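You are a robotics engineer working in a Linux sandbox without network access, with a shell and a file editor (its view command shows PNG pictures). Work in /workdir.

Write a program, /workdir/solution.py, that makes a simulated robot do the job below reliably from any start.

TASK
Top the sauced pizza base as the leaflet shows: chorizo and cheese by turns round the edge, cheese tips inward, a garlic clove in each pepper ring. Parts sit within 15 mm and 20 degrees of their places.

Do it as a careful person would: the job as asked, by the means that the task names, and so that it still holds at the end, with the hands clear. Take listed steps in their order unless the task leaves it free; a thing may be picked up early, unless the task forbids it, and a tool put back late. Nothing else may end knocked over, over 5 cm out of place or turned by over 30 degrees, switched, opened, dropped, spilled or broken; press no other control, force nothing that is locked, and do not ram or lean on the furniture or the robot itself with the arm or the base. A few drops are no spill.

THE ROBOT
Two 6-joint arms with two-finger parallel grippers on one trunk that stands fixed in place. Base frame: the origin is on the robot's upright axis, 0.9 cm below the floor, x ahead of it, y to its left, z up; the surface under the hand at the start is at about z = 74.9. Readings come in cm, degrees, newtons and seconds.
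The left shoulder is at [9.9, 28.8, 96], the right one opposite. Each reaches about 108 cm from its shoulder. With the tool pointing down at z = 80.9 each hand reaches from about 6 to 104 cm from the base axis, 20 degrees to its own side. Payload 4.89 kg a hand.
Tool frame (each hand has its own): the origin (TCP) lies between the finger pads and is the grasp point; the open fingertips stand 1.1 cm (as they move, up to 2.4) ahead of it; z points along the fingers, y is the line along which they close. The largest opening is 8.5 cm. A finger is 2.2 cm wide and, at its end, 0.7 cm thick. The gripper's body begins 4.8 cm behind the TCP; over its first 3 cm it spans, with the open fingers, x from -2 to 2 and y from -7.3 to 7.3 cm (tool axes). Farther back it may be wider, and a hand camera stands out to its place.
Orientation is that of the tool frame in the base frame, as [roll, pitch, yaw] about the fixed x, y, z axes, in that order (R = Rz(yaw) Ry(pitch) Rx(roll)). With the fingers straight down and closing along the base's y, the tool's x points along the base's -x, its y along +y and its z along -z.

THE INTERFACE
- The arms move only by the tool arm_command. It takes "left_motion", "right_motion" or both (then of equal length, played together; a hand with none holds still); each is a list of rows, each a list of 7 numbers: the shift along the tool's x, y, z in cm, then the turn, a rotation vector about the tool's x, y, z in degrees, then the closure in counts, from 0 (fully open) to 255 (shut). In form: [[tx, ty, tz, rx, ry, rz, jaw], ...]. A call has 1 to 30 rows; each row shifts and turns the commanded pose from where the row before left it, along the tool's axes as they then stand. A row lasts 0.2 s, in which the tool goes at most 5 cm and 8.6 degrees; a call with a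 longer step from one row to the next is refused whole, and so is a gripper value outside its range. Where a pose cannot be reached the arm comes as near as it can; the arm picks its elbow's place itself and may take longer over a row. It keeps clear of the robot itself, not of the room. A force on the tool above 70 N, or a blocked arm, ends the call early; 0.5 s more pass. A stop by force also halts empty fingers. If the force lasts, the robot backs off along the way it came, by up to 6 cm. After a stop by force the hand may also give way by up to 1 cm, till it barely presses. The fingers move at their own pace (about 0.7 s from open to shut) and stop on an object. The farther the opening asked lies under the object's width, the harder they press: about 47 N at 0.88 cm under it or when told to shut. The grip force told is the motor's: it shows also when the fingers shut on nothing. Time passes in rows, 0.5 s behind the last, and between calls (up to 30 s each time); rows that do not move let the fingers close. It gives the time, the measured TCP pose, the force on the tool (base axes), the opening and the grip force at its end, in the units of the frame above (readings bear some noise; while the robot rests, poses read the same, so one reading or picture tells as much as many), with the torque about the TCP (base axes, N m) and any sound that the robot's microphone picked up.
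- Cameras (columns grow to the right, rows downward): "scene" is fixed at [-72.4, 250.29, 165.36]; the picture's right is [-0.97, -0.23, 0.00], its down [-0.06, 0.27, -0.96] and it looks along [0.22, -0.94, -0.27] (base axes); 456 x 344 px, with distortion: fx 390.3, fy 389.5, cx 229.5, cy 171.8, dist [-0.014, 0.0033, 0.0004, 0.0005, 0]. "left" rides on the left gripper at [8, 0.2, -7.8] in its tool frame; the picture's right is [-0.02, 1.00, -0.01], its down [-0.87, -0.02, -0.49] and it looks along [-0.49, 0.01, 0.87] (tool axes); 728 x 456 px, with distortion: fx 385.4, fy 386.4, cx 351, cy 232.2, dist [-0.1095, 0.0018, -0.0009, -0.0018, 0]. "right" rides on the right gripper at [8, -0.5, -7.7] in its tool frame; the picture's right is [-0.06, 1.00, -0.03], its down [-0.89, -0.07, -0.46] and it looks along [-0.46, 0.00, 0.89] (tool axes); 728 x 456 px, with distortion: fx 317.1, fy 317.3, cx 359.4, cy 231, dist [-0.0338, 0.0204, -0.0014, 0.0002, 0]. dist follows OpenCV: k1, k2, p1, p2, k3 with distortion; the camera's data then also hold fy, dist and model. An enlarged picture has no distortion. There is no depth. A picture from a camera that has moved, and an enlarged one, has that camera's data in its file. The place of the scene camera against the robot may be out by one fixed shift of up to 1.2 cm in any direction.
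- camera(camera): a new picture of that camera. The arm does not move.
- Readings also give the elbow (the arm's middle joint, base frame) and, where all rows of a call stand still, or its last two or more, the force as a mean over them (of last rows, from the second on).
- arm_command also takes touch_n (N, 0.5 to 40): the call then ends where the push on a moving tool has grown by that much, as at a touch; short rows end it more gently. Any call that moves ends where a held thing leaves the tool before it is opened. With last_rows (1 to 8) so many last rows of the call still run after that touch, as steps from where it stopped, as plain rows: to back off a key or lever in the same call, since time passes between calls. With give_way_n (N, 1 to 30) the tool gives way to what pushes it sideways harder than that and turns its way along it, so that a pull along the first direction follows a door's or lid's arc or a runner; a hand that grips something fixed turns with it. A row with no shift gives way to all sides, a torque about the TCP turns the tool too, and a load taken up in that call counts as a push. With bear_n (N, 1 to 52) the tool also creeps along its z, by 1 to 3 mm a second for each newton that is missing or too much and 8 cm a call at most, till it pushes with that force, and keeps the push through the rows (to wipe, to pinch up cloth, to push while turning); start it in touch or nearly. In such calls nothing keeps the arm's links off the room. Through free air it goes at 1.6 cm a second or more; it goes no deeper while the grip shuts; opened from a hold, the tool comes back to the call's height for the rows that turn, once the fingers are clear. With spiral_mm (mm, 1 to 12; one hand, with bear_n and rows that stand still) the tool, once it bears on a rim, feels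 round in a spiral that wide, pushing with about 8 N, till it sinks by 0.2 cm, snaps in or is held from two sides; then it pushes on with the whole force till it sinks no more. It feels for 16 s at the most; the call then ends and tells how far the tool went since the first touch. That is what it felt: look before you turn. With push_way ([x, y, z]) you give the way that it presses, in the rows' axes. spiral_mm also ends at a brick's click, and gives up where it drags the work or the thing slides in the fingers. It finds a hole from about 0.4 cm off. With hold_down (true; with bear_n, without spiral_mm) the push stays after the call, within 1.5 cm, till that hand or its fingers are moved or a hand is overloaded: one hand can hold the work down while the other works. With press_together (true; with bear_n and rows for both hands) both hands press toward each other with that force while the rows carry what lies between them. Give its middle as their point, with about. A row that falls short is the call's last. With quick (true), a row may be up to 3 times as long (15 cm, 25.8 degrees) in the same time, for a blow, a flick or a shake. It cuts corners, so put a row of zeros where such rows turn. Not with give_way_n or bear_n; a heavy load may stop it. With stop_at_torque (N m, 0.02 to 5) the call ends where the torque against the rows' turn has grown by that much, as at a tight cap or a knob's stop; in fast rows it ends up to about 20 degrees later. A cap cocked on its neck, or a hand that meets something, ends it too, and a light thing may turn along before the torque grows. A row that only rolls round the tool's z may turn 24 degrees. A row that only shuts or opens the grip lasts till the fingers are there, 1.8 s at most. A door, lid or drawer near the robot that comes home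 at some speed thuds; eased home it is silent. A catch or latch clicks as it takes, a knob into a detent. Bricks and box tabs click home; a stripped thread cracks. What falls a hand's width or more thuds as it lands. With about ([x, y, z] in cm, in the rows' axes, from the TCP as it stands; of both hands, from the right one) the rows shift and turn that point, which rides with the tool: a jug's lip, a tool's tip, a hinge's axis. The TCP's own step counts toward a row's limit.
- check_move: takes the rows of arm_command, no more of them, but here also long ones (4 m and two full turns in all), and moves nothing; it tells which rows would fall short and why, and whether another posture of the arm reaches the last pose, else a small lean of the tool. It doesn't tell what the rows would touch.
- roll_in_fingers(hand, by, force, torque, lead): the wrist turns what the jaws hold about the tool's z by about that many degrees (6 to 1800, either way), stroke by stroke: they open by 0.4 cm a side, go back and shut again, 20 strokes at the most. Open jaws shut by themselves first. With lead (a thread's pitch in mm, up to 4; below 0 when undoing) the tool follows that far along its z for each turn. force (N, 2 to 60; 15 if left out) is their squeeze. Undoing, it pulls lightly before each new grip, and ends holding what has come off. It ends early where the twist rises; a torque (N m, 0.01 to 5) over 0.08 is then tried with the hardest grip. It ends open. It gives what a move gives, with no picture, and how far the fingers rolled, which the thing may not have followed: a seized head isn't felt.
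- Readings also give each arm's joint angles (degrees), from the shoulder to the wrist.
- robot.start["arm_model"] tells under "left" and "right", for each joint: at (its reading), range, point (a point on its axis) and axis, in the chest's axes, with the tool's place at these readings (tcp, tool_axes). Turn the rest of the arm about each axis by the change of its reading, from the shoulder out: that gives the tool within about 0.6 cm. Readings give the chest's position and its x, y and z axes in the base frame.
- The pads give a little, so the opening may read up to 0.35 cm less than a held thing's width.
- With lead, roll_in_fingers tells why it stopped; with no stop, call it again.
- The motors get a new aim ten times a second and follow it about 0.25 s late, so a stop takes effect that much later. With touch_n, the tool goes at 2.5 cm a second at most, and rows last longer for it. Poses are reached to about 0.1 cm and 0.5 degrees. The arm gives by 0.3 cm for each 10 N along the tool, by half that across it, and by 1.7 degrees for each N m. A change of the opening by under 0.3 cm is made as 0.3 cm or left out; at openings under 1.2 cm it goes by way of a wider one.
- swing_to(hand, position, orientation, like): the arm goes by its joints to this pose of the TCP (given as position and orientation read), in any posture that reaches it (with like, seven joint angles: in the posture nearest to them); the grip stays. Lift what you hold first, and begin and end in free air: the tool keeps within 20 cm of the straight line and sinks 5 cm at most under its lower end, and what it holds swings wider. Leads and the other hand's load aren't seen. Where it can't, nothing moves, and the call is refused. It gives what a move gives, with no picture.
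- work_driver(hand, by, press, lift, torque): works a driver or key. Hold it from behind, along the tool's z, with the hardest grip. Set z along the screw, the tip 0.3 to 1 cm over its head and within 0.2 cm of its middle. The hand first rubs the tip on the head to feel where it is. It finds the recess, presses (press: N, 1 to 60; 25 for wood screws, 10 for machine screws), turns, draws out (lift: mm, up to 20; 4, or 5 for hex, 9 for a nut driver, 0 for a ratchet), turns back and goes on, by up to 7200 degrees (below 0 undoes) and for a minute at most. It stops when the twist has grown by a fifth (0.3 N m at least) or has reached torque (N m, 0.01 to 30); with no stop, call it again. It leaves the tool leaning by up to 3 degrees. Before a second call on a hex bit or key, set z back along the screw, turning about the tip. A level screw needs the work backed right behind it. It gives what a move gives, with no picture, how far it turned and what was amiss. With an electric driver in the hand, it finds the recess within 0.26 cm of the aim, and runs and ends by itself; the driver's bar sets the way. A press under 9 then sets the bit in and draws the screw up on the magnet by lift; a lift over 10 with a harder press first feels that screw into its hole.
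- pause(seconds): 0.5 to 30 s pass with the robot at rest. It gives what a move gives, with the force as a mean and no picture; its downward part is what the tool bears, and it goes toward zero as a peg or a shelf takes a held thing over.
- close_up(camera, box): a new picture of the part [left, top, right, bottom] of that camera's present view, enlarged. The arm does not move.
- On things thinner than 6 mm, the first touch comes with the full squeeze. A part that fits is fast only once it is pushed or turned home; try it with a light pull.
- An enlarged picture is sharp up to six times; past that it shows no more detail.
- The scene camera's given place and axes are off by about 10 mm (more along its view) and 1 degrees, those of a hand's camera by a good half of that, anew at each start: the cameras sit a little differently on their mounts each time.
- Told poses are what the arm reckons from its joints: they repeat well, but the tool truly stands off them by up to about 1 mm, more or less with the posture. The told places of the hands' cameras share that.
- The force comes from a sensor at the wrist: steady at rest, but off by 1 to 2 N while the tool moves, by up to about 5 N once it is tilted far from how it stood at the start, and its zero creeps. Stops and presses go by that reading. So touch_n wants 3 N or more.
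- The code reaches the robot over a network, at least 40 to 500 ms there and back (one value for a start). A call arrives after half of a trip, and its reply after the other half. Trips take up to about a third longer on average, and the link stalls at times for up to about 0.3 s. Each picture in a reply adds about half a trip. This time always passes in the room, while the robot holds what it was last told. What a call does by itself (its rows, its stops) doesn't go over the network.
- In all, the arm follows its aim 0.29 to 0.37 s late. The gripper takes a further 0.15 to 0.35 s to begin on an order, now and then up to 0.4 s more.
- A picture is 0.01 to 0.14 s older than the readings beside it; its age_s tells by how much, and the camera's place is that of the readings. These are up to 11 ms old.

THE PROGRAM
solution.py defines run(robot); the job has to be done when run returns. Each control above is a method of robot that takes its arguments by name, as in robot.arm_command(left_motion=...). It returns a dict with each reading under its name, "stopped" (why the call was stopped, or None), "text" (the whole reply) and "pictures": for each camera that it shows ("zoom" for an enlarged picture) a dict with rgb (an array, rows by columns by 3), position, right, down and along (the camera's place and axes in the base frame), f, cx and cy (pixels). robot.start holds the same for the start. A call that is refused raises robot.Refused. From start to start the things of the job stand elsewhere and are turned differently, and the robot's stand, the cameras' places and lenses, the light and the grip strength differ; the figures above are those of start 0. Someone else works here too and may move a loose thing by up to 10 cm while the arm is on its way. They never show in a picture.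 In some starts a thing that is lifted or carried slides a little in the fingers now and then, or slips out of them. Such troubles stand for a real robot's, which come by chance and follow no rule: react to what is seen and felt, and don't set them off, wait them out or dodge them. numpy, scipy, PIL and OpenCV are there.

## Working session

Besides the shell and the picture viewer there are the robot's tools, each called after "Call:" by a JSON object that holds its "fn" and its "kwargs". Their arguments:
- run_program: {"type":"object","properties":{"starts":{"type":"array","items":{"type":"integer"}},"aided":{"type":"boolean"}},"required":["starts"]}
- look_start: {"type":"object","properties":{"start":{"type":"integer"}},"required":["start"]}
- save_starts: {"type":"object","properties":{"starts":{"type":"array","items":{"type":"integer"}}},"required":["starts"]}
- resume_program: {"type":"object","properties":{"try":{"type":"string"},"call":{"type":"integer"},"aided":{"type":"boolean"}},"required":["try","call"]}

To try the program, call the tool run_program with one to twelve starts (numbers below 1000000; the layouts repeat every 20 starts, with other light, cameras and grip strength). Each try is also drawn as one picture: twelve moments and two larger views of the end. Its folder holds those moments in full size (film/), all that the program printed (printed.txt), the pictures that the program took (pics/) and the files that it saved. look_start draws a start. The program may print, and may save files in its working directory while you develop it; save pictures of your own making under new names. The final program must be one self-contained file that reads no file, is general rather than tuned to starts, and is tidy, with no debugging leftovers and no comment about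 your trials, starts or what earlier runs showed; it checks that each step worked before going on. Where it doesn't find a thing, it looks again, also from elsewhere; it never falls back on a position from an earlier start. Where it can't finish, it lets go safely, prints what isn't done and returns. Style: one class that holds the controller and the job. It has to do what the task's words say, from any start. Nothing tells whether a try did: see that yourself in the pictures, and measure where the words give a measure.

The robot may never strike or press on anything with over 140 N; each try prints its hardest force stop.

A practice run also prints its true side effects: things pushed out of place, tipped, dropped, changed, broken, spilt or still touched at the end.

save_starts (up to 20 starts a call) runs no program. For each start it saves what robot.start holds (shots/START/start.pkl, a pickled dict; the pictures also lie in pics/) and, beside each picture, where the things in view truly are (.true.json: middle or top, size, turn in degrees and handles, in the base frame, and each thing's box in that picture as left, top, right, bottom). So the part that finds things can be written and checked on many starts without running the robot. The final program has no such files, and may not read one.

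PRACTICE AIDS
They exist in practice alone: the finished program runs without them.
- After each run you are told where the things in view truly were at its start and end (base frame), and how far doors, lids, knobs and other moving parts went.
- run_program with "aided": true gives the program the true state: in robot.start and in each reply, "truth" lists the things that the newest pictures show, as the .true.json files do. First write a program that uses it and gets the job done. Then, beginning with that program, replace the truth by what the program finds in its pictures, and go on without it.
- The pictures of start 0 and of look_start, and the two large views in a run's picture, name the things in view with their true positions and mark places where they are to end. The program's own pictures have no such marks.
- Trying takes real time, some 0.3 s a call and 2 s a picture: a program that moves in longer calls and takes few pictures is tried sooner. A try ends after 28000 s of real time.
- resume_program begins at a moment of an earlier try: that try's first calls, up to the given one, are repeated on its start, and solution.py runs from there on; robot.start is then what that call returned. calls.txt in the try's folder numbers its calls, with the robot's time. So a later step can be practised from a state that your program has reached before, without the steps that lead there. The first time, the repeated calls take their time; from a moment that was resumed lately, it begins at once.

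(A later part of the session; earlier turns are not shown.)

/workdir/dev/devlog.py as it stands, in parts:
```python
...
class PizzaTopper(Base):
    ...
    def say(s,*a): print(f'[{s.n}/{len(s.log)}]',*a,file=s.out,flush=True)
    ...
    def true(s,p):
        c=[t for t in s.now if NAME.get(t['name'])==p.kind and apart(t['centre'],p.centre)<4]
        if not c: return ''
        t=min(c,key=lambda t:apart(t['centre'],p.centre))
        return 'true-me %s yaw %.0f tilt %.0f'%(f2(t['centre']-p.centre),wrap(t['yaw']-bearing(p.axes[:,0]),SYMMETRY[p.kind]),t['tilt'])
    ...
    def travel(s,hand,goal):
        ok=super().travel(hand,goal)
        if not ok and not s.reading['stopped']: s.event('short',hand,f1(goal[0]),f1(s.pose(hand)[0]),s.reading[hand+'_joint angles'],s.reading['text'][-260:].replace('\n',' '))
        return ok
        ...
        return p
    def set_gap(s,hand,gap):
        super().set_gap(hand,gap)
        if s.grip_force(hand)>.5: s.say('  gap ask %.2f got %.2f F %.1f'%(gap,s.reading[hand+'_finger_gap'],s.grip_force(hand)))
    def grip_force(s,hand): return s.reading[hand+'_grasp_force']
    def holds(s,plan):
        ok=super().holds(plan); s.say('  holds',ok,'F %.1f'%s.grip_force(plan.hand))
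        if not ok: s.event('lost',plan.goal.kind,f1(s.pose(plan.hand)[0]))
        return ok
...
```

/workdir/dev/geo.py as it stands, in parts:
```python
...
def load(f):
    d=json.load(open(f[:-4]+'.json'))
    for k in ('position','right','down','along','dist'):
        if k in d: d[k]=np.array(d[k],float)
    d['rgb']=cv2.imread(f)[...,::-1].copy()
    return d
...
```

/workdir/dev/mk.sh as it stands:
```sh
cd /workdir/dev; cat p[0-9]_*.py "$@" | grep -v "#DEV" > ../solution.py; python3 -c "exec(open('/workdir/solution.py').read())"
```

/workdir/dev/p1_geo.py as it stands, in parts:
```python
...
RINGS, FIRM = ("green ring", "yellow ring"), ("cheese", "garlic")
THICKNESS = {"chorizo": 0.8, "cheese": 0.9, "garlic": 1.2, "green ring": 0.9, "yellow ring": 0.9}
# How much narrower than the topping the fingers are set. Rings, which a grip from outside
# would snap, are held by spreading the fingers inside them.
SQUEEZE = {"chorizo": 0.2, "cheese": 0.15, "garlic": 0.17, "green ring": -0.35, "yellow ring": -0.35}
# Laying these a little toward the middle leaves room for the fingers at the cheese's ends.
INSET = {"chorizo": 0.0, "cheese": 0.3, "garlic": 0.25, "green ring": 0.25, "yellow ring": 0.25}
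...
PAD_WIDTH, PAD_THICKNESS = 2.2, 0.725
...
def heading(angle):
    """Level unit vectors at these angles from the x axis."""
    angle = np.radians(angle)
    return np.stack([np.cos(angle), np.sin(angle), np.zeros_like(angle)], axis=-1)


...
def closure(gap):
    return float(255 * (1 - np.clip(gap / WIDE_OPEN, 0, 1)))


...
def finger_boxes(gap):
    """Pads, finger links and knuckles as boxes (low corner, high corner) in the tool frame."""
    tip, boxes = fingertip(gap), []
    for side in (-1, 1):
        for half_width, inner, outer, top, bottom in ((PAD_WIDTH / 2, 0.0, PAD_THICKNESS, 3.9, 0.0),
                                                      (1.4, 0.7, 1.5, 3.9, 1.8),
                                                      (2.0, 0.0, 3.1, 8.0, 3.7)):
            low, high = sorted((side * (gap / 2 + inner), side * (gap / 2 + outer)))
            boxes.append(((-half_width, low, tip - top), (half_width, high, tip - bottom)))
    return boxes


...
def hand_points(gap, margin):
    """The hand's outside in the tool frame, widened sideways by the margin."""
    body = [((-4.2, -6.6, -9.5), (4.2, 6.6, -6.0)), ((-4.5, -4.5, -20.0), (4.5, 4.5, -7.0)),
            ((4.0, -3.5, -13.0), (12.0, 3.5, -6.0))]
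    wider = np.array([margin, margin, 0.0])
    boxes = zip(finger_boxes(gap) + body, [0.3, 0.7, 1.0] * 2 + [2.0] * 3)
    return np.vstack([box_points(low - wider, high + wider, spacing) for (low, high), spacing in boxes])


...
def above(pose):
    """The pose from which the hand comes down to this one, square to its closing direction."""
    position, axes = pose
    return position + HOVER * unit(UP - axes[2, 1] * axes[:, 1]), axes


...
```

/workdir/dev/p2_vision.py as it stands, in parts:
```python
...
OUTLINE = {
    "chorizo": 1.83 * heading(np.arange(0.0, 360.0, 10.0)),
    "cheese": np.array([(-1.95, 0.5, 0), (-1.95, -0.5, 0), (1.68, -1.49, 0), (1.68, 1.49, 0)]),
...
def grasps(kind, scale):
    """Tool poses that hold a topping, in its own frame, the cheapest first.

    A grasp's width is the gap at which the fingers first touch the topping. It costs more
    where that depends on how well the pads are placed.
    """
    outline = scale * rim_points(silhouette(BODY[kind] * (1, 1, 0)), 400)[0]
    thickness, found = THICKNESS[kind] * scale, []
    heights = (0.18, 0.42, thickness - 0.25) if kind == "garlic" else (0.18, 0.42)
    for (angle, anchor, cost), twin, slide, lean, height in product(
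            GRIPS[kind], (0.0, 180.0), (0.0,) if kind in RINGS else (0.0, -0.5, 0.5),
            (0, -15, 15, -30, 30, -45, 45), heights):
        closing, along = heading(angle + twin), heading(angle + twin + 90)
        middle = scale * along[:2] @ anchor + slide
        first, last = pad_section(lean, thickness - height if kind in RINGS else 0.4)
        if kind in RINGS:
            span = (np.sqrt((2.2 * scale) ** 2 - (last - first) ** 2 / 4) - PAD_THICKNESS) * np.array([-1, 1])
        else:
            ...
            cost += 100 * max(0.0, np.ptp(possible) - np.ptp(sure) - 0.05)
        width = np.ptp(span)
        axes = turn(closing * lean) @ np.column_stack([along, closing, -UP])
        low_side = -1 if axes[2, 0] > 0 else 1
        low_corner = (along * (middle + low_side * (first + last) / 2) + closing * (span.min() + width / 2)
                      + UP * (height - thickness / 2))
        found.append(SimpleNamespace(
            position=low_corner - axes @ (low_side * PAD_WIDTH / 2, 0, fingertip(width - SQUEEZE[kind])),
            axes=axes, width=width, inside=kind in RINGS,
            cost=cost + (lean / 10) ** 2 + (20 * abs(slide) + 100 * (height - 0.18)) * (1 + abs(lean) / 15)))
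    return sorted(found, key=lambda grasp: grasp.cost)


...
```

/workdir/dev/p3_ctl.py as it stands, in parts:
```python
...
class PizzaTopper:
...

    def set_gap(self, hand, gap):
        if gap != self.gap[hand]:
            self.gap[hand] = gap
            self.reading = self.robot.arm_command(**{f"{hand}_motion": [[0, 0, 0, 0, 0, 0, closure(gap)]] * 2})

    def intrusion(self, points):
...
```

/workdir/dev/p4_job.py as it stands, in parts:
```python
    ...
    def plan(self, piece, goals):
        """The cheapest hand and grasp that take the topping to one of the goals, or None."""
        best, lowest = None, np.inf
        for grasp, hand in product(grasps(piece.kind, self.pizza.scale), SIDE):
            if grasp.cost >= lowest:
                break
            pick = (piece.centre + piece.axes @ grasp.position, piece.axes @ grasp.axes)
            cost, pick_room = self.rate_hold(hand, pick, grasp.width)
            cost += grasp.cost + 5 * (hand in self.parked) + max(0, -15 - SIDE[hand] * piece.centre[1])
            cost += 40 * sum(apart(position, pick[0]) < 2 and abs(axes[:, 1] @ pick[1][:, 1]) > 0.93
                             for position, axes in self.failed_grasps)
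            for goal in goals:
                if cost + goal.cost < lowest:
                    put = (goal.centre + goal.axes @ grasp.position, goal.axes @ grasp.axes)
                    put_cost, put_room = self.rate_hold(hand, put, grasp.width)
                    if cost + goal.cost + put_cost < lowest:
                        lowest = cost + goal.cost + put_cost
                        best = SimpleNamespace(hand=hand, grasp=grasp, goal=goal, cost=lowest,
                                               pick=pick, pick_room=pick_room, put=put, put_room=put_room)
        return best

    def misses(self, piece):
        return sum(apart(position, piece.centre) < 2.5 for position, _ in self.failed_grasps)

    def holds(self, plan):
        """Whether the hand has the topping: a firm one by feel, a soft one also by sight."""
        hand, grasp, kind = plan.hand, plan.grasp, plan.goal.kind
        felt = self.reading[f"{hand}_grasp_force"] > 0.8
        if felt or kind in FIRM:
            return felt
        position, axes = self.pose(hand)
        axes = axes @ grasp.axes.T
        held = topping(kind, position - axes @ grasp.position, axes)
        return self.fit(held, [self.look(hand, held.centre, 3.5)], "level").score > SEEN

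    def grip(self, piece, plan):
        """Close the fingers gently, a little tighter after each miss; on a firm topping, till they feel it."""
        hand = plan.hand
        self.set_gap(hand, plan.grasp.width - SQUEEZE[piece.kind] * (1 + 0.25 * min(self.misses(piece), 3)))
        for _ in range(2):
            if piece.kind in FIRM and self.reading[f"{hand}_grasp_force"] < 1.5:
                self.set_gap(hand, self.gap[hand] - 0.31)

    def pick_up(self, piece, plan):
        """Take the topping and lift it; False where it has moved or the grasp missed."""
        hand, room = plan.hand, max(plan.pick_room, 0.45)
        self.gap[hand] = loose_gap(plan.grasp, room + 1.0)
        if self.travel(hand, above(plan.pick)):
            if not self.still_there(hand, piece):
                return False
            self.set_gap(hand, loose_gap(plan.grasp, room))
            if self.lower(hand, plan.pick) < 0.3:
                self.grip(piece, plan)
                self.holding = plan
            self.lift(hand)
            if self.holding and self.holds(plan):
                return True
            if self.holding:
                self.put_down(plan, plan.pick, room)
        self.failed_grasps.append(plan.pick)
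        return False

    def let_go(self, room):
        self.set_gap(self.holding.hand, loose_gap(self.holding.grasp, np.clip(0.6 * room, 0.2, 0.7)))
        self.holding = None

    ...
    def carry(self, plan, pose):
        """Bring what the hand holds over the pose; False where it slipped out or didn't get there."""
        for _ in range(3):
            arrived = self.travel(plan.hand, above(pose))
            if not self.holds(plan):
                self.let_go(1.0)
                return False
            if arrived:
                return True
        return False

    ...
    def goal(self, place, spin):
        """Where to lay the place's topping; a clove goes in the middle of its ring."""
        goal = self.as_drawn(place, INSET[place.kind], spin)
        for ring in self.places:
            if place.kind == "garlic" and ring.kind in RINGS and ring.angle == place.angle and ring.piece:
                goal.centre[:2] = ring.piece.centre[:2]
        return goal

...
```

```bash
cd /workdir && cat dev/exp2.py | head -90; cat dev/exp5.py | head -70; ls runs | tail -40 | tr '\n' ' '
```

```text
def run(robot):
    s=PizzaTopper(robot)
    for h in SIDE: s.park(h)
    def poll(h,n,w):
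        o=[]
        for i in range(n):
            r=s.robot.check_move(**{h+'_motion':[[0]*6+[100]]})
            if h+'_finger_gap' not in r: r=s.robot.pause(seconds=.5)
            o.append('%.2f:%.2f/%.1f'%(r['clock']-t0,r[h+'_finger_gap']-w,r[h+'_grasp_force']))
        return ' '.join(o)
    for h in SIDE:
        o=[]
        for g in (6,5.5,5.0,4.5,4.0,3.5,3.0,2.5,2.0,1.4,2.0,2.5,3.0,3.5,4.0,4.5,5,5.5,6):
            s.set_gap(h,g); o.append('%.1f:%.2f/%.1f'%(g,s.reading[h+'_finger_gap']-g,s.grip_force(h)))
        s.say('FREE',h,*o)
    s.survey(); s.read_leaflet()
    GRIPS['cheese']=[(0.,0.,0)]; grasps.cache_clear(); rec=[]
    for kind,d,op in (('chorizo',.05,.6),('chorizo',-.03,.6),('chorizo',-.1,.6),('chorizo',-.2,.6),('chorizo',-.1,.25),('chorizo',-.1,1.5),
                   ('green ring',.2,.6),('green ring',.1,.6),('yellow ring',.0,.6),('yellow ring',-.1,.6),('cheese',-.05,.6),('cheese',-.14,.6),('cheese',-.3,.6),('garlic',-.2,.6)):
        p=s.next_topping(kind); s.map_table()
        if p is None: continue
        plan=s.plan(p,[SimpleNamespace(centre=p.centre,axes=p.axes,cost=0,place=None)])
        h=plan.hand; w=plan.width; s.gap[h]=w+max(op,.9); s.travel(h,above(plan.pick)); s.lower(h,plan.pick); s.set_gap(h,w+op)
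        s.gap[h]=w+d; t0=s.reading['clock']
        r=s.reading=s.robot.arm_command(**{h+'_motion':[[0,0,0,0,0,0.0,float(np.interp(w+d,JAW_GAPS,JAW_COUNTS))]]})
        s.say('TEST',kind,h,'dir %.0f lean %.0f w %.2f d %.2f from %.2f'%(bearing(plan.grasp.axes[:,1])%180,tl(plan.pick[1]),w,d,op),'%.2f:%.2f/%.1f'%(r['clock']-t0,r[h+'_finger_gap']-w,r[h+'_grasp_force']),poll(h,6,w))
        s.lift(h); v=s.look(h,s.pose(h)[0]-UP*2)
        t=min([t for t in s.now if NAME.get(t['name'])==kind],key=lambda t:apart(t['centre'],p.centre),default=None)
        s.say('TEST   lifted',t and '%.1f tilt %d'%(t['centre'][2]-p.centre[2],t['tilt']),'%.2f/%.1f'%(s.reading[h+'_finger_gap']-w,s.grip_force(h)))
        s.put_down(h,plan.pick,w+1)
        v2=s.look_from(h,p.centre+(-2,0,22),p.centre,radius=4)
        rec.append((kind,d,op,p,plan.pick,v.index,v2.index))
    pickle.dump(dict(T=s.T,log=s.log,fits=s.fits,rec=rec,**{n:getattr(s,n) for n in ('camera_error','grey','table','pizza','leaflet','boards','loose','places','order','drawn_crust')}),open('data.pkl','wb'))


def run(robot):
    s=PizzaTopper(robot); T=robot.start['truth']
    s.table=min(t['foot_top_z'][0] for t in T); s.map_table(); s.relief+=4
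    def free(t): return min(apart(t['centre'],u['centre']) for u in T if u is not t and max(u['size'])<8)
    t0=sorted([t for t in T if 'ring' in t['name'] and t['tilt']<1],key=lambda t:-free(t))[0]
    h='right' if t0['centre'][1]<0 else 'left'
    def go(p,yaw,step=3): q=(np.array(p,float),tool_axes(yaw)); s.follow(h,s.line(h,s.pose(h),q,step)+[q]*2)
    def ring(p):
        c=[t for t in s.reading['truth'] if 'ring' in t['name'] and apart(t['centre'],p)<3]
        if not c: c=[t for t in robot.camera(camera=h)['truth'] if 'ring' in t['name'] and apart(t['centre'],p)<3]
        return c[0]
    def probe(p,z0,angles,depth):
        res=[]
        for ang in angles:
            lo,hi=.9,2.9; glo=ghi=0
            for i in range(5):
                g=(lo+hi)/2
                t=ring(p); p=t['centre'][:2]; yaw=wrap(t['yaw']+ang-90,180); z=z0+depth+fingertip(2)
                s.gap[h]=.5
                if i==0: go([*p,z+2],yaw)
                go([*p,z],yaw,1); s.set_gap(h,g); got=s.reading[h+'_finger_gap']; go([*p,z+1.3],yaw,.5); u=ring(p)
                if u['centre'][2]-t['centre'][2]>.3:
                    hi,ghi=g,got; go([*p,z],yaw,.5); s.set_gap(h,.5); go([*p,z+2],yaw)
                else: lo,glo=g,got
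            res.append('%d: %.2f-%.2f'%(ang,glo,ghi))
        print(depth,*res,flush=True)
    p=t0['centre']; s.gap[h]=.5; s.travel(h,(np.array(p)+(0,0,7),tool_axes(0))); robot.camera(camera=h); print(t0)
    for depth in (.1,.3,.5,.68): probe(p[:2],t0['foot_top_z'][0],(72,81,90),depth)
    s.lift(h,8)
018_start19 018_start2 018_start4 018_start5 018_start7 019_start0 019_start1 019_start10 019_start12 019_start15 019_start16 019_start18 019_start19 019_start2 019_start5 019_start6 019_start8 020_start19 021_start15 021_start19 022_start12 022_start15 022_start18 022_start19 023_start12 023_start16 023_start19 024_start12 024_start15 024_start16 024_start19 025_start10 025_start12 025_start15 025_start30 026_start10 027_start10 028_start10 028_start12 028_start19 
```

```bash
cd /workdir/dev && mkdir -p old3 && cp p?_*.py devlog.py old3/ && python3 - <<'EOF'
import re
def sub(f,a,b):
    s=open(f).read(); assert s.count(a)==1,(f,a,s.count(a)); open(f,'w').write(s.replace(a,b))
sub('p1_geo.py','''# How much narrower than the topping the fingers are set. Rings, which a grip from outside
# would snap, are held by spreading the fingers inside them.
SQUEEZE = {"chorizo": 0.2, "cheese": 0.15, "garlic": 0.17, "green ring": -0.35, "yellow ring": -0.35}
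''','''# How much narrower than the topping the fingers are set at first; a millimetre more would dent it.
# Rings, which a grip from outside would snap, are held by spreading the fingers inside them.
SQUEEZE = {"chorizo": 0.065, "cheese": -0.02, "garlic": -0.02, "green ring": -0.35, "yellow ring": -0.35}
# How high the fingertips stand over what the topping lies on, the best choice first.
GRIP_HEIGHTS = {"chorizo": (0.18, 0.42), "cheese": (0.18, 0.42), "garlic": (0.42, 0.9),
                "green ring": (0.36,), "yellow ring": (0.36,)}
''')
sub('p1_geo.py','''        for half_width, inner, outer, top, bottom in ((PAD_WIDTH / 2, 0.0, PAD_THICKNESS, 3.9, 0.0),
''','''        for half_width, inner, outer, top, bottom in ((PAD_WIDTH / 2, 0.0, PAD_THICKNESS, 0.6, 0.0),
                                                      (PAD_WIDTH / 2, 0.0, PAD_THICKNESS + 0.3, 3.9, 0.6),
''')
sub('p1_geo.py','[0.3, 0.7, 1.0] * 2','[0.3, 0.3, 0.7, 1.0] * 2')
sub('p1_geo.py','"""Pads, finger links and knuckles','"""Fingertips, pads, links and knuckles')
sub('p2_vision.py','1.83 * heading(np.arange(0.0, 360.0, 10.0))','1.83 * heading(np.arange(0.0, 360.0, 7.5))')
sub('p2_vision.py','''    heights = (0.18, 0.42, thickness - 0.25) if kind == "garlic" else (0.18, 0.42)
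''','''    heights = GRIP_HEIGHTS[kind]
''')
sub('p2_vision.py','''axes=axes, width=width, inside=kind in RINGS,
            cost=cost + (lean / 10) ** 2 + (20 * abs(slide) + 100 * (height - 0.18))''','''axes=axes, width=width, inside=kind in RINGS, steady=kind != "garlic" or angle == 90,
            cost=cost + (lean / 10) ** 2 + (20 * abs(slide) + 100 * (height - heights[0]))''')
sub('p2_vision.py','''    where that depends on how well the pads are placed.
''','''    where that depends on how well the pads are placed. Unless it is steady, the topping turns in it.
''')
sub('p3_ctl.py','''    def set_gap(self, hand, gap):
        if gap != self.gap[hand]:
            self.gap[hand] = gap
            self.reading = self.robot.arm_command(**{f"{hand}_motion": [[0, 0, 0, 0, 0, 0, closure(gap)]] * 2})
''','''    def set_gap(self, hand, gap, run_up=0.0):
        """Set the fingers; as they don't move by very little, a small step needs a run-up."""
        if run_up or gap != self.gap[hand]:
            self.gap[hand] = gap
            rows = [[0, 0, 0, 0, 0, 0, closure(opening)] for opening in (gap + run_up, gap)]
            self.reading = self.robot.arm_command(**{f"{hand}_motion": rows})
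''')
sub('p4_job.py','''                if cost + goal.cost < lowest:
''','''                if cost + goal.cost < lowest and (grasp.steady or not goal.place):
''')
sub('p4_job.py','''_grasp_force"] > 0.8
''','''_grasp_force"] > 0.5
''')
sub('p4_job.py','''        self.set_gap(hand, plan.grasp.width - SQUEEZE[piece.kind] * (1 + 0.25 * min(self.misses(piece), 3)))
        for _ in range(2):
            if piece.kind in FIRM and self.reading[f"{hand}_grasp_force"] < 1.5:
                self.set_gap(hand, self.gap[hand] - 0.31)
''','''        self.set_gap(hand, plan.grasp.width - SQUEEZE[piece.kind] * (1 + 0.2 * min(self.misses(piece), 2)))
        for _ in range(8):
            if piece.kind in FIRM and self.reading[f"{hand}_grasp_force"] < 1.2:
                self.set_gap(hand, self.reading[f"{hand}_finger_gap"] - 0.08, run_up=0.4)
''')
sub('p4_job.py','''max(plan.pick_room, 0.45)
''','''max(plan.pick_room, 0.45) + 0.05 * (self.misses(piece) % 2)
''')
sub('p4_job.py','''np.clip(0.6 * room, 0.2, 0.7)''','''np.clip(0.6 * room, 0.25, 0.7)''')
sub('p4_job.py','''            arrived = self.travel(plan.hand, above(pose))
            if not self.holds(plan):
                self.let_go(1.0)
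                return False
            if arrived:
                return True
''','''            if self.travel(plan.hand, above(pose)):
                return True
            if not self.holds(plan):
                self.let_go(1.0)
                break
''')
sub('devlog.py','''    def set_gap(s,hand,gap):
        super().set_gap(hand,gap)
        if s.grip_force(hand)>.5: s.say('  gap ask %.2f got %.2f F %.1f'%(gap,s.reading[hand+'_finger_gap'],s.grip_force(hand)))
''','''    def set_gap(s,hand,gap,run_up=0.):
        t=s.reading['clock']; super().set_gap(hand,gap,run_up)
        s.say('  gap ask %.2f got %.2f F %.1f dt %.1f'%(gap,s.reading[hand+'_finger_gap'],s.grip_force(hand),s.reading['clock']-t))
''')
EOF
python3 - <<'EOF'
import json,glob,collections
import numpy as np
for d in sorted(glob.glob('/workdir/shots/*'))[:24]:
    T={}
    for f in glob.glob(d+'/pics/*.true.json')+glob.glob(d+'/*.true.json'):
        j=json.load(open(f)); j=j if isinstance(j,list) else j.get('things',j)
        for t in j: T[(t['name'],tuple(t['centre']))]=t
    sz={}
    for (n,c),t in T.items(): sz.setdefault(n,[]).append(t['size'][0])
    print(d.split('/')[-1],{n[:8]:(len(v),v[0]) for n,v in sz.items()})
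EOF
```

```text
0 {'chorizo ': (5, 3.8), 'sheep ch': (5, 4.0), 'green pe': (2, 5.5), 'garlic c': (3, 2.6), 'yellow p': (1, 5.5)}
1 {'chorizo ': (6, 3.7), 'sheep ch': (6, 3.9), 'green pe': (1, 5.3), 'garlic c': (2, 2.6), 'yellow p': (1, 5.3)}
10 {'chorizo ': (6, 3.8), 'sheep ch': (6, 4.0), 'yellow p': (1, 5.5), 'garlic c': (2, 2.6), 'green pe': (1, 5.5)}
11 {'chorizo ': (6, 3.6), 'sheep ch': (6, 3.8), 'green pe': (2, 5.2), 'yellow p': (1, 5.2), 'garlic c': (1, 2.5)}
12 {'chorizo ': (6, 3.7), 'sheep ch': (6, 3.9), 'green pe': (2, 5.4), 'garlic c': (2, 2.6)}
13 {'chorizo ': (6, 3.4), 'sheep ch': (5, 3.6), 'green pe': (2, 4.9), 'garlic c': (3, 2.4)}
14 {'sheep ch': (6, 3.6), 'chorizo ': (5, 3.4), 'yellow p': (2, 4.9), 'garlic c': (2, 2.4), 'green pe': (1, 4.9)}
15 {'chorizo ': (6, 3.7), 'sheep ch': (6, 3.9), 'green pe': (1, 5.3), 'garlic c': (2, 2.6), 'yellow p': (1, 5.3)}
16 {'chorizo ': (6, 3.4), 'sheep ch': (6, 3.5), 'green pe': (1, 4.9), 'garlic c': (2, 2.3), 'yellow p': (1, 4.9)}
17 {'chorizo ': (6, 3.3), 'sheep ch': (6, 3.5), 'green pe': (1, 4.8), 'garlic c': (2, 2.3), 'yellow p': (1, 4.8)}
18 {'chorizo ': (6, 3.8), 'sheep ch': (6, 4.0), 'green pe': (1, 5.5), 'garlic c': (2, 2.6), 'yellow p': (1, 5.5)}
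19 {'chorizo ': (6, 3.4), 'sheep ch': (6, 3.5), 'yellow p': (1, 4.9), 'garlic c': (2, 2.3), 'green pe': (1, 4.9)}
2 {'chorizo ': (6, 3.7), 'sheep ch': (5, 3.8), 'yellow p': (2, 5.3), 'garlic c': (2, 2.5), 'green pe': (1, 5.3)}
3 {'chorizo ': (5, 3.7), 'sheep ch': (6, 3.8), 'green pe': (2, 5.3), 'garlic c': (2, 2.5), 'yellow p': (1, 5.3)}
4 {'chorizo ': (6, 3.6), 'sheep ch': (6, 3.8), 'green pe': (1, 5.2), 'garlic c': (2, 2.5), 'yellow p': (1, 5.2)}
5 {'chorizo ': (6, 3.8), 'sheep ch': (6, 4.0), 'green pe': (1, 5.5), 'garlic c': (2, 2.7), 'yellow p': (1, 5.5)}
6 {'chorizo ': (5, 3.7), 'sheep ch': (6, 3.9), 'yellow p': (2, 5.3), 'green pe': (2, 5.3), 'sauced p': (1, 29.9)}
7 {'chorizo ': (5, 3.6), 'sheep ch': (6, 3.8), 'yellow p': (2, 5.2), 'garlic c': (2, 2.5), 'green pe': (1, 5.2)}
8 {'chorizo ': (6, 3.6), 'sheep ch': (6, 3.8), 'yellow p': (1, 5.2), 'garlic c': (2, 2.5), 'green pe': (1, 5.2)}
9 {'chorizo ': (6, 3.8), 'sheep ch': (6, 4.0), 'yellow p': (2, 5.5), 'garlic c': (1, 2.7), 'green pe': (1, 5.5)}
```

```bash
cd /workdir/dev && sh mk.sh devlog.py && cat t21.py && cat off.py
```

```text
from off import *
def one(d):
    s=restore(d); s.boards=s.boards[:2]; places=s.places; setgrey(s); s.places=places; P=[]
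    if not s.places:
        s.places=[SimpleNamespace(kind=k,radius=r,angle=a,piece=None) for k,r,a in [(RINGS[i%2],4.67,90.*i) for i in range(4)]+[('garlic',4.67,90.*i) for i in range(4)]+[(('chorizo','cheese')[i%2],10.4,30.*i) for i in range(12)]]
    for p in s.places: p.piece=None
    for t in pieces(s):
        g=SimpleNamespace(kind=NAME[t['name']],centre=np.array(t['centre']),axes=turn(UP*t['yaw']),score=.5,roll=0)
        if t['tilt']>5: g=fit_topping(g,near(s,t),s.pizza,s.ground,'thorough')
        else: g.centre[2]=s.table+1.2*(g.centre[2]>s.table+1.1)+THICKNESS[g.kind]*s.pizza.scale/2
        P.append(g)
    s.loose=list(P); out=[d[-3:]+' k%.2f'%s.pizza.scale]; tm=0
    for kind in RINGS+('garlic','chorizo','cheese'):
        out.append('|'+kind[:3])
        for p in [p for p in P if p.kind==kind]:
            s.loose=[q for q in s.loose if q is not p]; s.map_table()
            for _ in range(2):
                t=time.time(); pl=s.plan_transfer(p); tm=max(tm,time.time()-t)
                if pl is None: out.append('NONE(%.0f,%.0f)'%tuple(p.centre[:2])); break
                if pl.cost>105:
                    ex=''
                    for nm,pose in (('pick',pl.pick),('put',pl.put)):
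                        H=hand_points(round(pl.grasp.width+.15,2),.075); W=pose[0]+H@pose[1].T; dep=height_at(s.relief,W)-W[:,2]; i=dep.argmax()
                        ex+=' %s cost %.0f lean %.0f spare %.1f depth %.2f at tool %s world %s h %.1f;'%(nm,s.rate_hold(pl.hand,pose,pl.grasp.width)[0],tilt(pose[1]),s.posture(pl.hand,*above(pose)).spare,dep[i],H[i],W[i,:2],height_at(s.relief,W[i])-s.table) if nm=='pick' else ''
                    print('   >>',d[-3:],kind,p.centre,'yaw %.0f tilt %.0f cost %.0f grasp %.0f'%(yawof(p),tilt(p.axes),pl.cost,pl.grasp.cost),ex)
                dr=bearing(pl.grasp.axes[:,1])%180
                out.append('%.0f'%pl.cost+('R(%.0f,%.0f)'%tuple(p.centre[:2]) if not pl.goal.place else '')+('d%.0f'%dr if kind=='cheese' and 5<dr<175 or kind=='garlic' and abs(dr-90)>5 else '')+('/%.0f/%.2f'%(tilt(pl.put[1]),pl.put_room) if kind in('garlic','cheese') and len(sys.argv)>1 else ''))
                p=pl.goal; p.roll=0
                if p.place: p.place.piece=p; break
    return ' '.join(out)+' t%.1f'%tm
for r in pmap(one,RUNS): print(r)
import sys,time,json,glob,pickle
from geo import load,loadrun,sheet,save
exec(''.join(open(f).read() for f in sorted(glob.glob('/workdir/dev/p[0-9]_*.py'))))
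np.set_printoptions(precision=2,suppress=True,linewidth=200)
NAME={'chorizo slice':'chorizo','sheep cheese piece':'cheese','garlic clove':'garlic','green pepper ring':'green ring','yellow pepper ring':'yellow ring'}
def yawof(p): return bearing(p.axes[:,0])
def tiltof(p): return np.degrees(np.arccos(np.clip(p.axes[2,2],-1,1)))
def yerr(p,t): return 0 if p.kind=='chorizo' else wrap(yawof(p)-t['yaw'],90 if p.kind in RINGS else 360)
class Fake:
    def __init__(s,n): s.start=pickle.load(open(f'/workdir/shots/{n%20}/start.pkl','rb'))
def restore(d):
    D=pickle.load(open(d+'/data.pkl','rb'))
    s=PizzaTopper(Fake(int(d.split('start')[-1])))
    for k,v in D.items(): setattr(s,k,v)
    fs=[f for f in sorted(glob.glob(d+'/pics/*.png'),key=lambda f:int(f.split('/')[-1].split('_')[0])) if '/000_' not in f]
    assert 0<=len(fs)-len(s.log)<2,(len(fs),len(s.log))
    for f,l in zip(fs,s.log): l['file']=f
    def view(l):
        cam='zoom' if 'zoom' in l['file'] else l['hand']
        return s.prepare(make_view({cam:load(l['file'])},cam,l['hand'],l['fingers']))
    s.view=view
    if 'zoom' not in s.grey or not s.grey['zoom'].any():
        s.grey['zoom']=np.zeros(3); loose,s.loose=s.loose,[]; places,s.places=s.places,[]; s.map_table(); s.loose=loose; s.places=places
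        L=[l for l in s.log if 'zoom' in l['file'] and l.get('P') is not None and apart(l['P'],s.pizza.centre)<1][:2]
        s.grey['zoom'][:]=s.grey['right']; s.balance([view(l) for l in L])
    return s
def put(s,hand,pose):
    s.reading=dict(s.reading); s.reading[hand+'_position']=pose[0]; s.reading[hand+'_orientation']=Rotation.from_matrix(pose[1]).as_euler('xyz',degrees=True)
def pieces(s): return [t for t in s.T if t['name'] in NAME]
def alltruth(s,d):
    "add pieces known from the saved start of the same layout"
    n=int(d.split('start')[-1])%20
    for f in glob.glob(f'/workdir/shots/{n}/pics/*.true.json'):
        J=json.load(open(f)); J=J if isinstance(J,list) else J.get('things',J)
        base=min(t['foot_top_z'][0] for t in J if t['tilt']==0) if J else 0
        for t in J:
            if not any(u['name']==t['name'] and apart(u['centre'],t['centre'])<1.5 for u in s.T): s.T.append(dict(t,other=True))
from multiprocessing import Pool
cv2.setNumThreads(1)
def pmap(f,ds):
    with Pool(2) as p: return p.map(f,ds,1)
RUNS=sorted(glob.glob('/workdir/runs/00[78]_*'))
def near(s,t): return [s.view(l) for l in s.log if l['tag']=='near' and apart(l['P'],t['centre'])<.1]
def draw(v,p,k,r=4.,col=(0,0,255),im=None):
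    im=v.rgb.astype(np.uint8) if im is None else im
    r_=getattr(p,'roll',0); ax=p.axes@turn((0,CLOVE_FACES.get(r_,0),0))@turn((r_,0,0)); mid=p.centre+ax[:,2]*EDGE_HEIGHT[p.kind]*k
    if p.kind=='garlic': parts=[mid+rims(p.kind,k,ax[None],(v.eye-mid)[None])[0][0]]
    else: b=body_points(p,k); n=len(b)//2; parts=[b[:n],b[n:]]
    for part in parts: cv2.polylines(im,[(project(v,part)*16).astype(np.int32)],True,col,1,cv2.LINE_AA,4)
    c=project(v,p.centre); h=int(r*v.focal[0]/np.linalg.norm(v.eye-p.centre))
    return cv2.getRectSubPix(im,(2*h,2*h),tuple(map(float,c)))
def setgrey(s):
    s.loose=[]; s.places=[]; s.map_table()
    grid=level_grid((40,-55,100,55),s.table,.5); bare=height_at(s.ground,grid)<s.table+.1
    for h in SIDE:
        c=[sample(s.view(l),grid) for l in s.log[:12] if l['hand']==h]
        s.grey[h]=np.median(np.vstack([log_colour(a)[b&bare] for a,b in c]),axis=0)

Q={}
```

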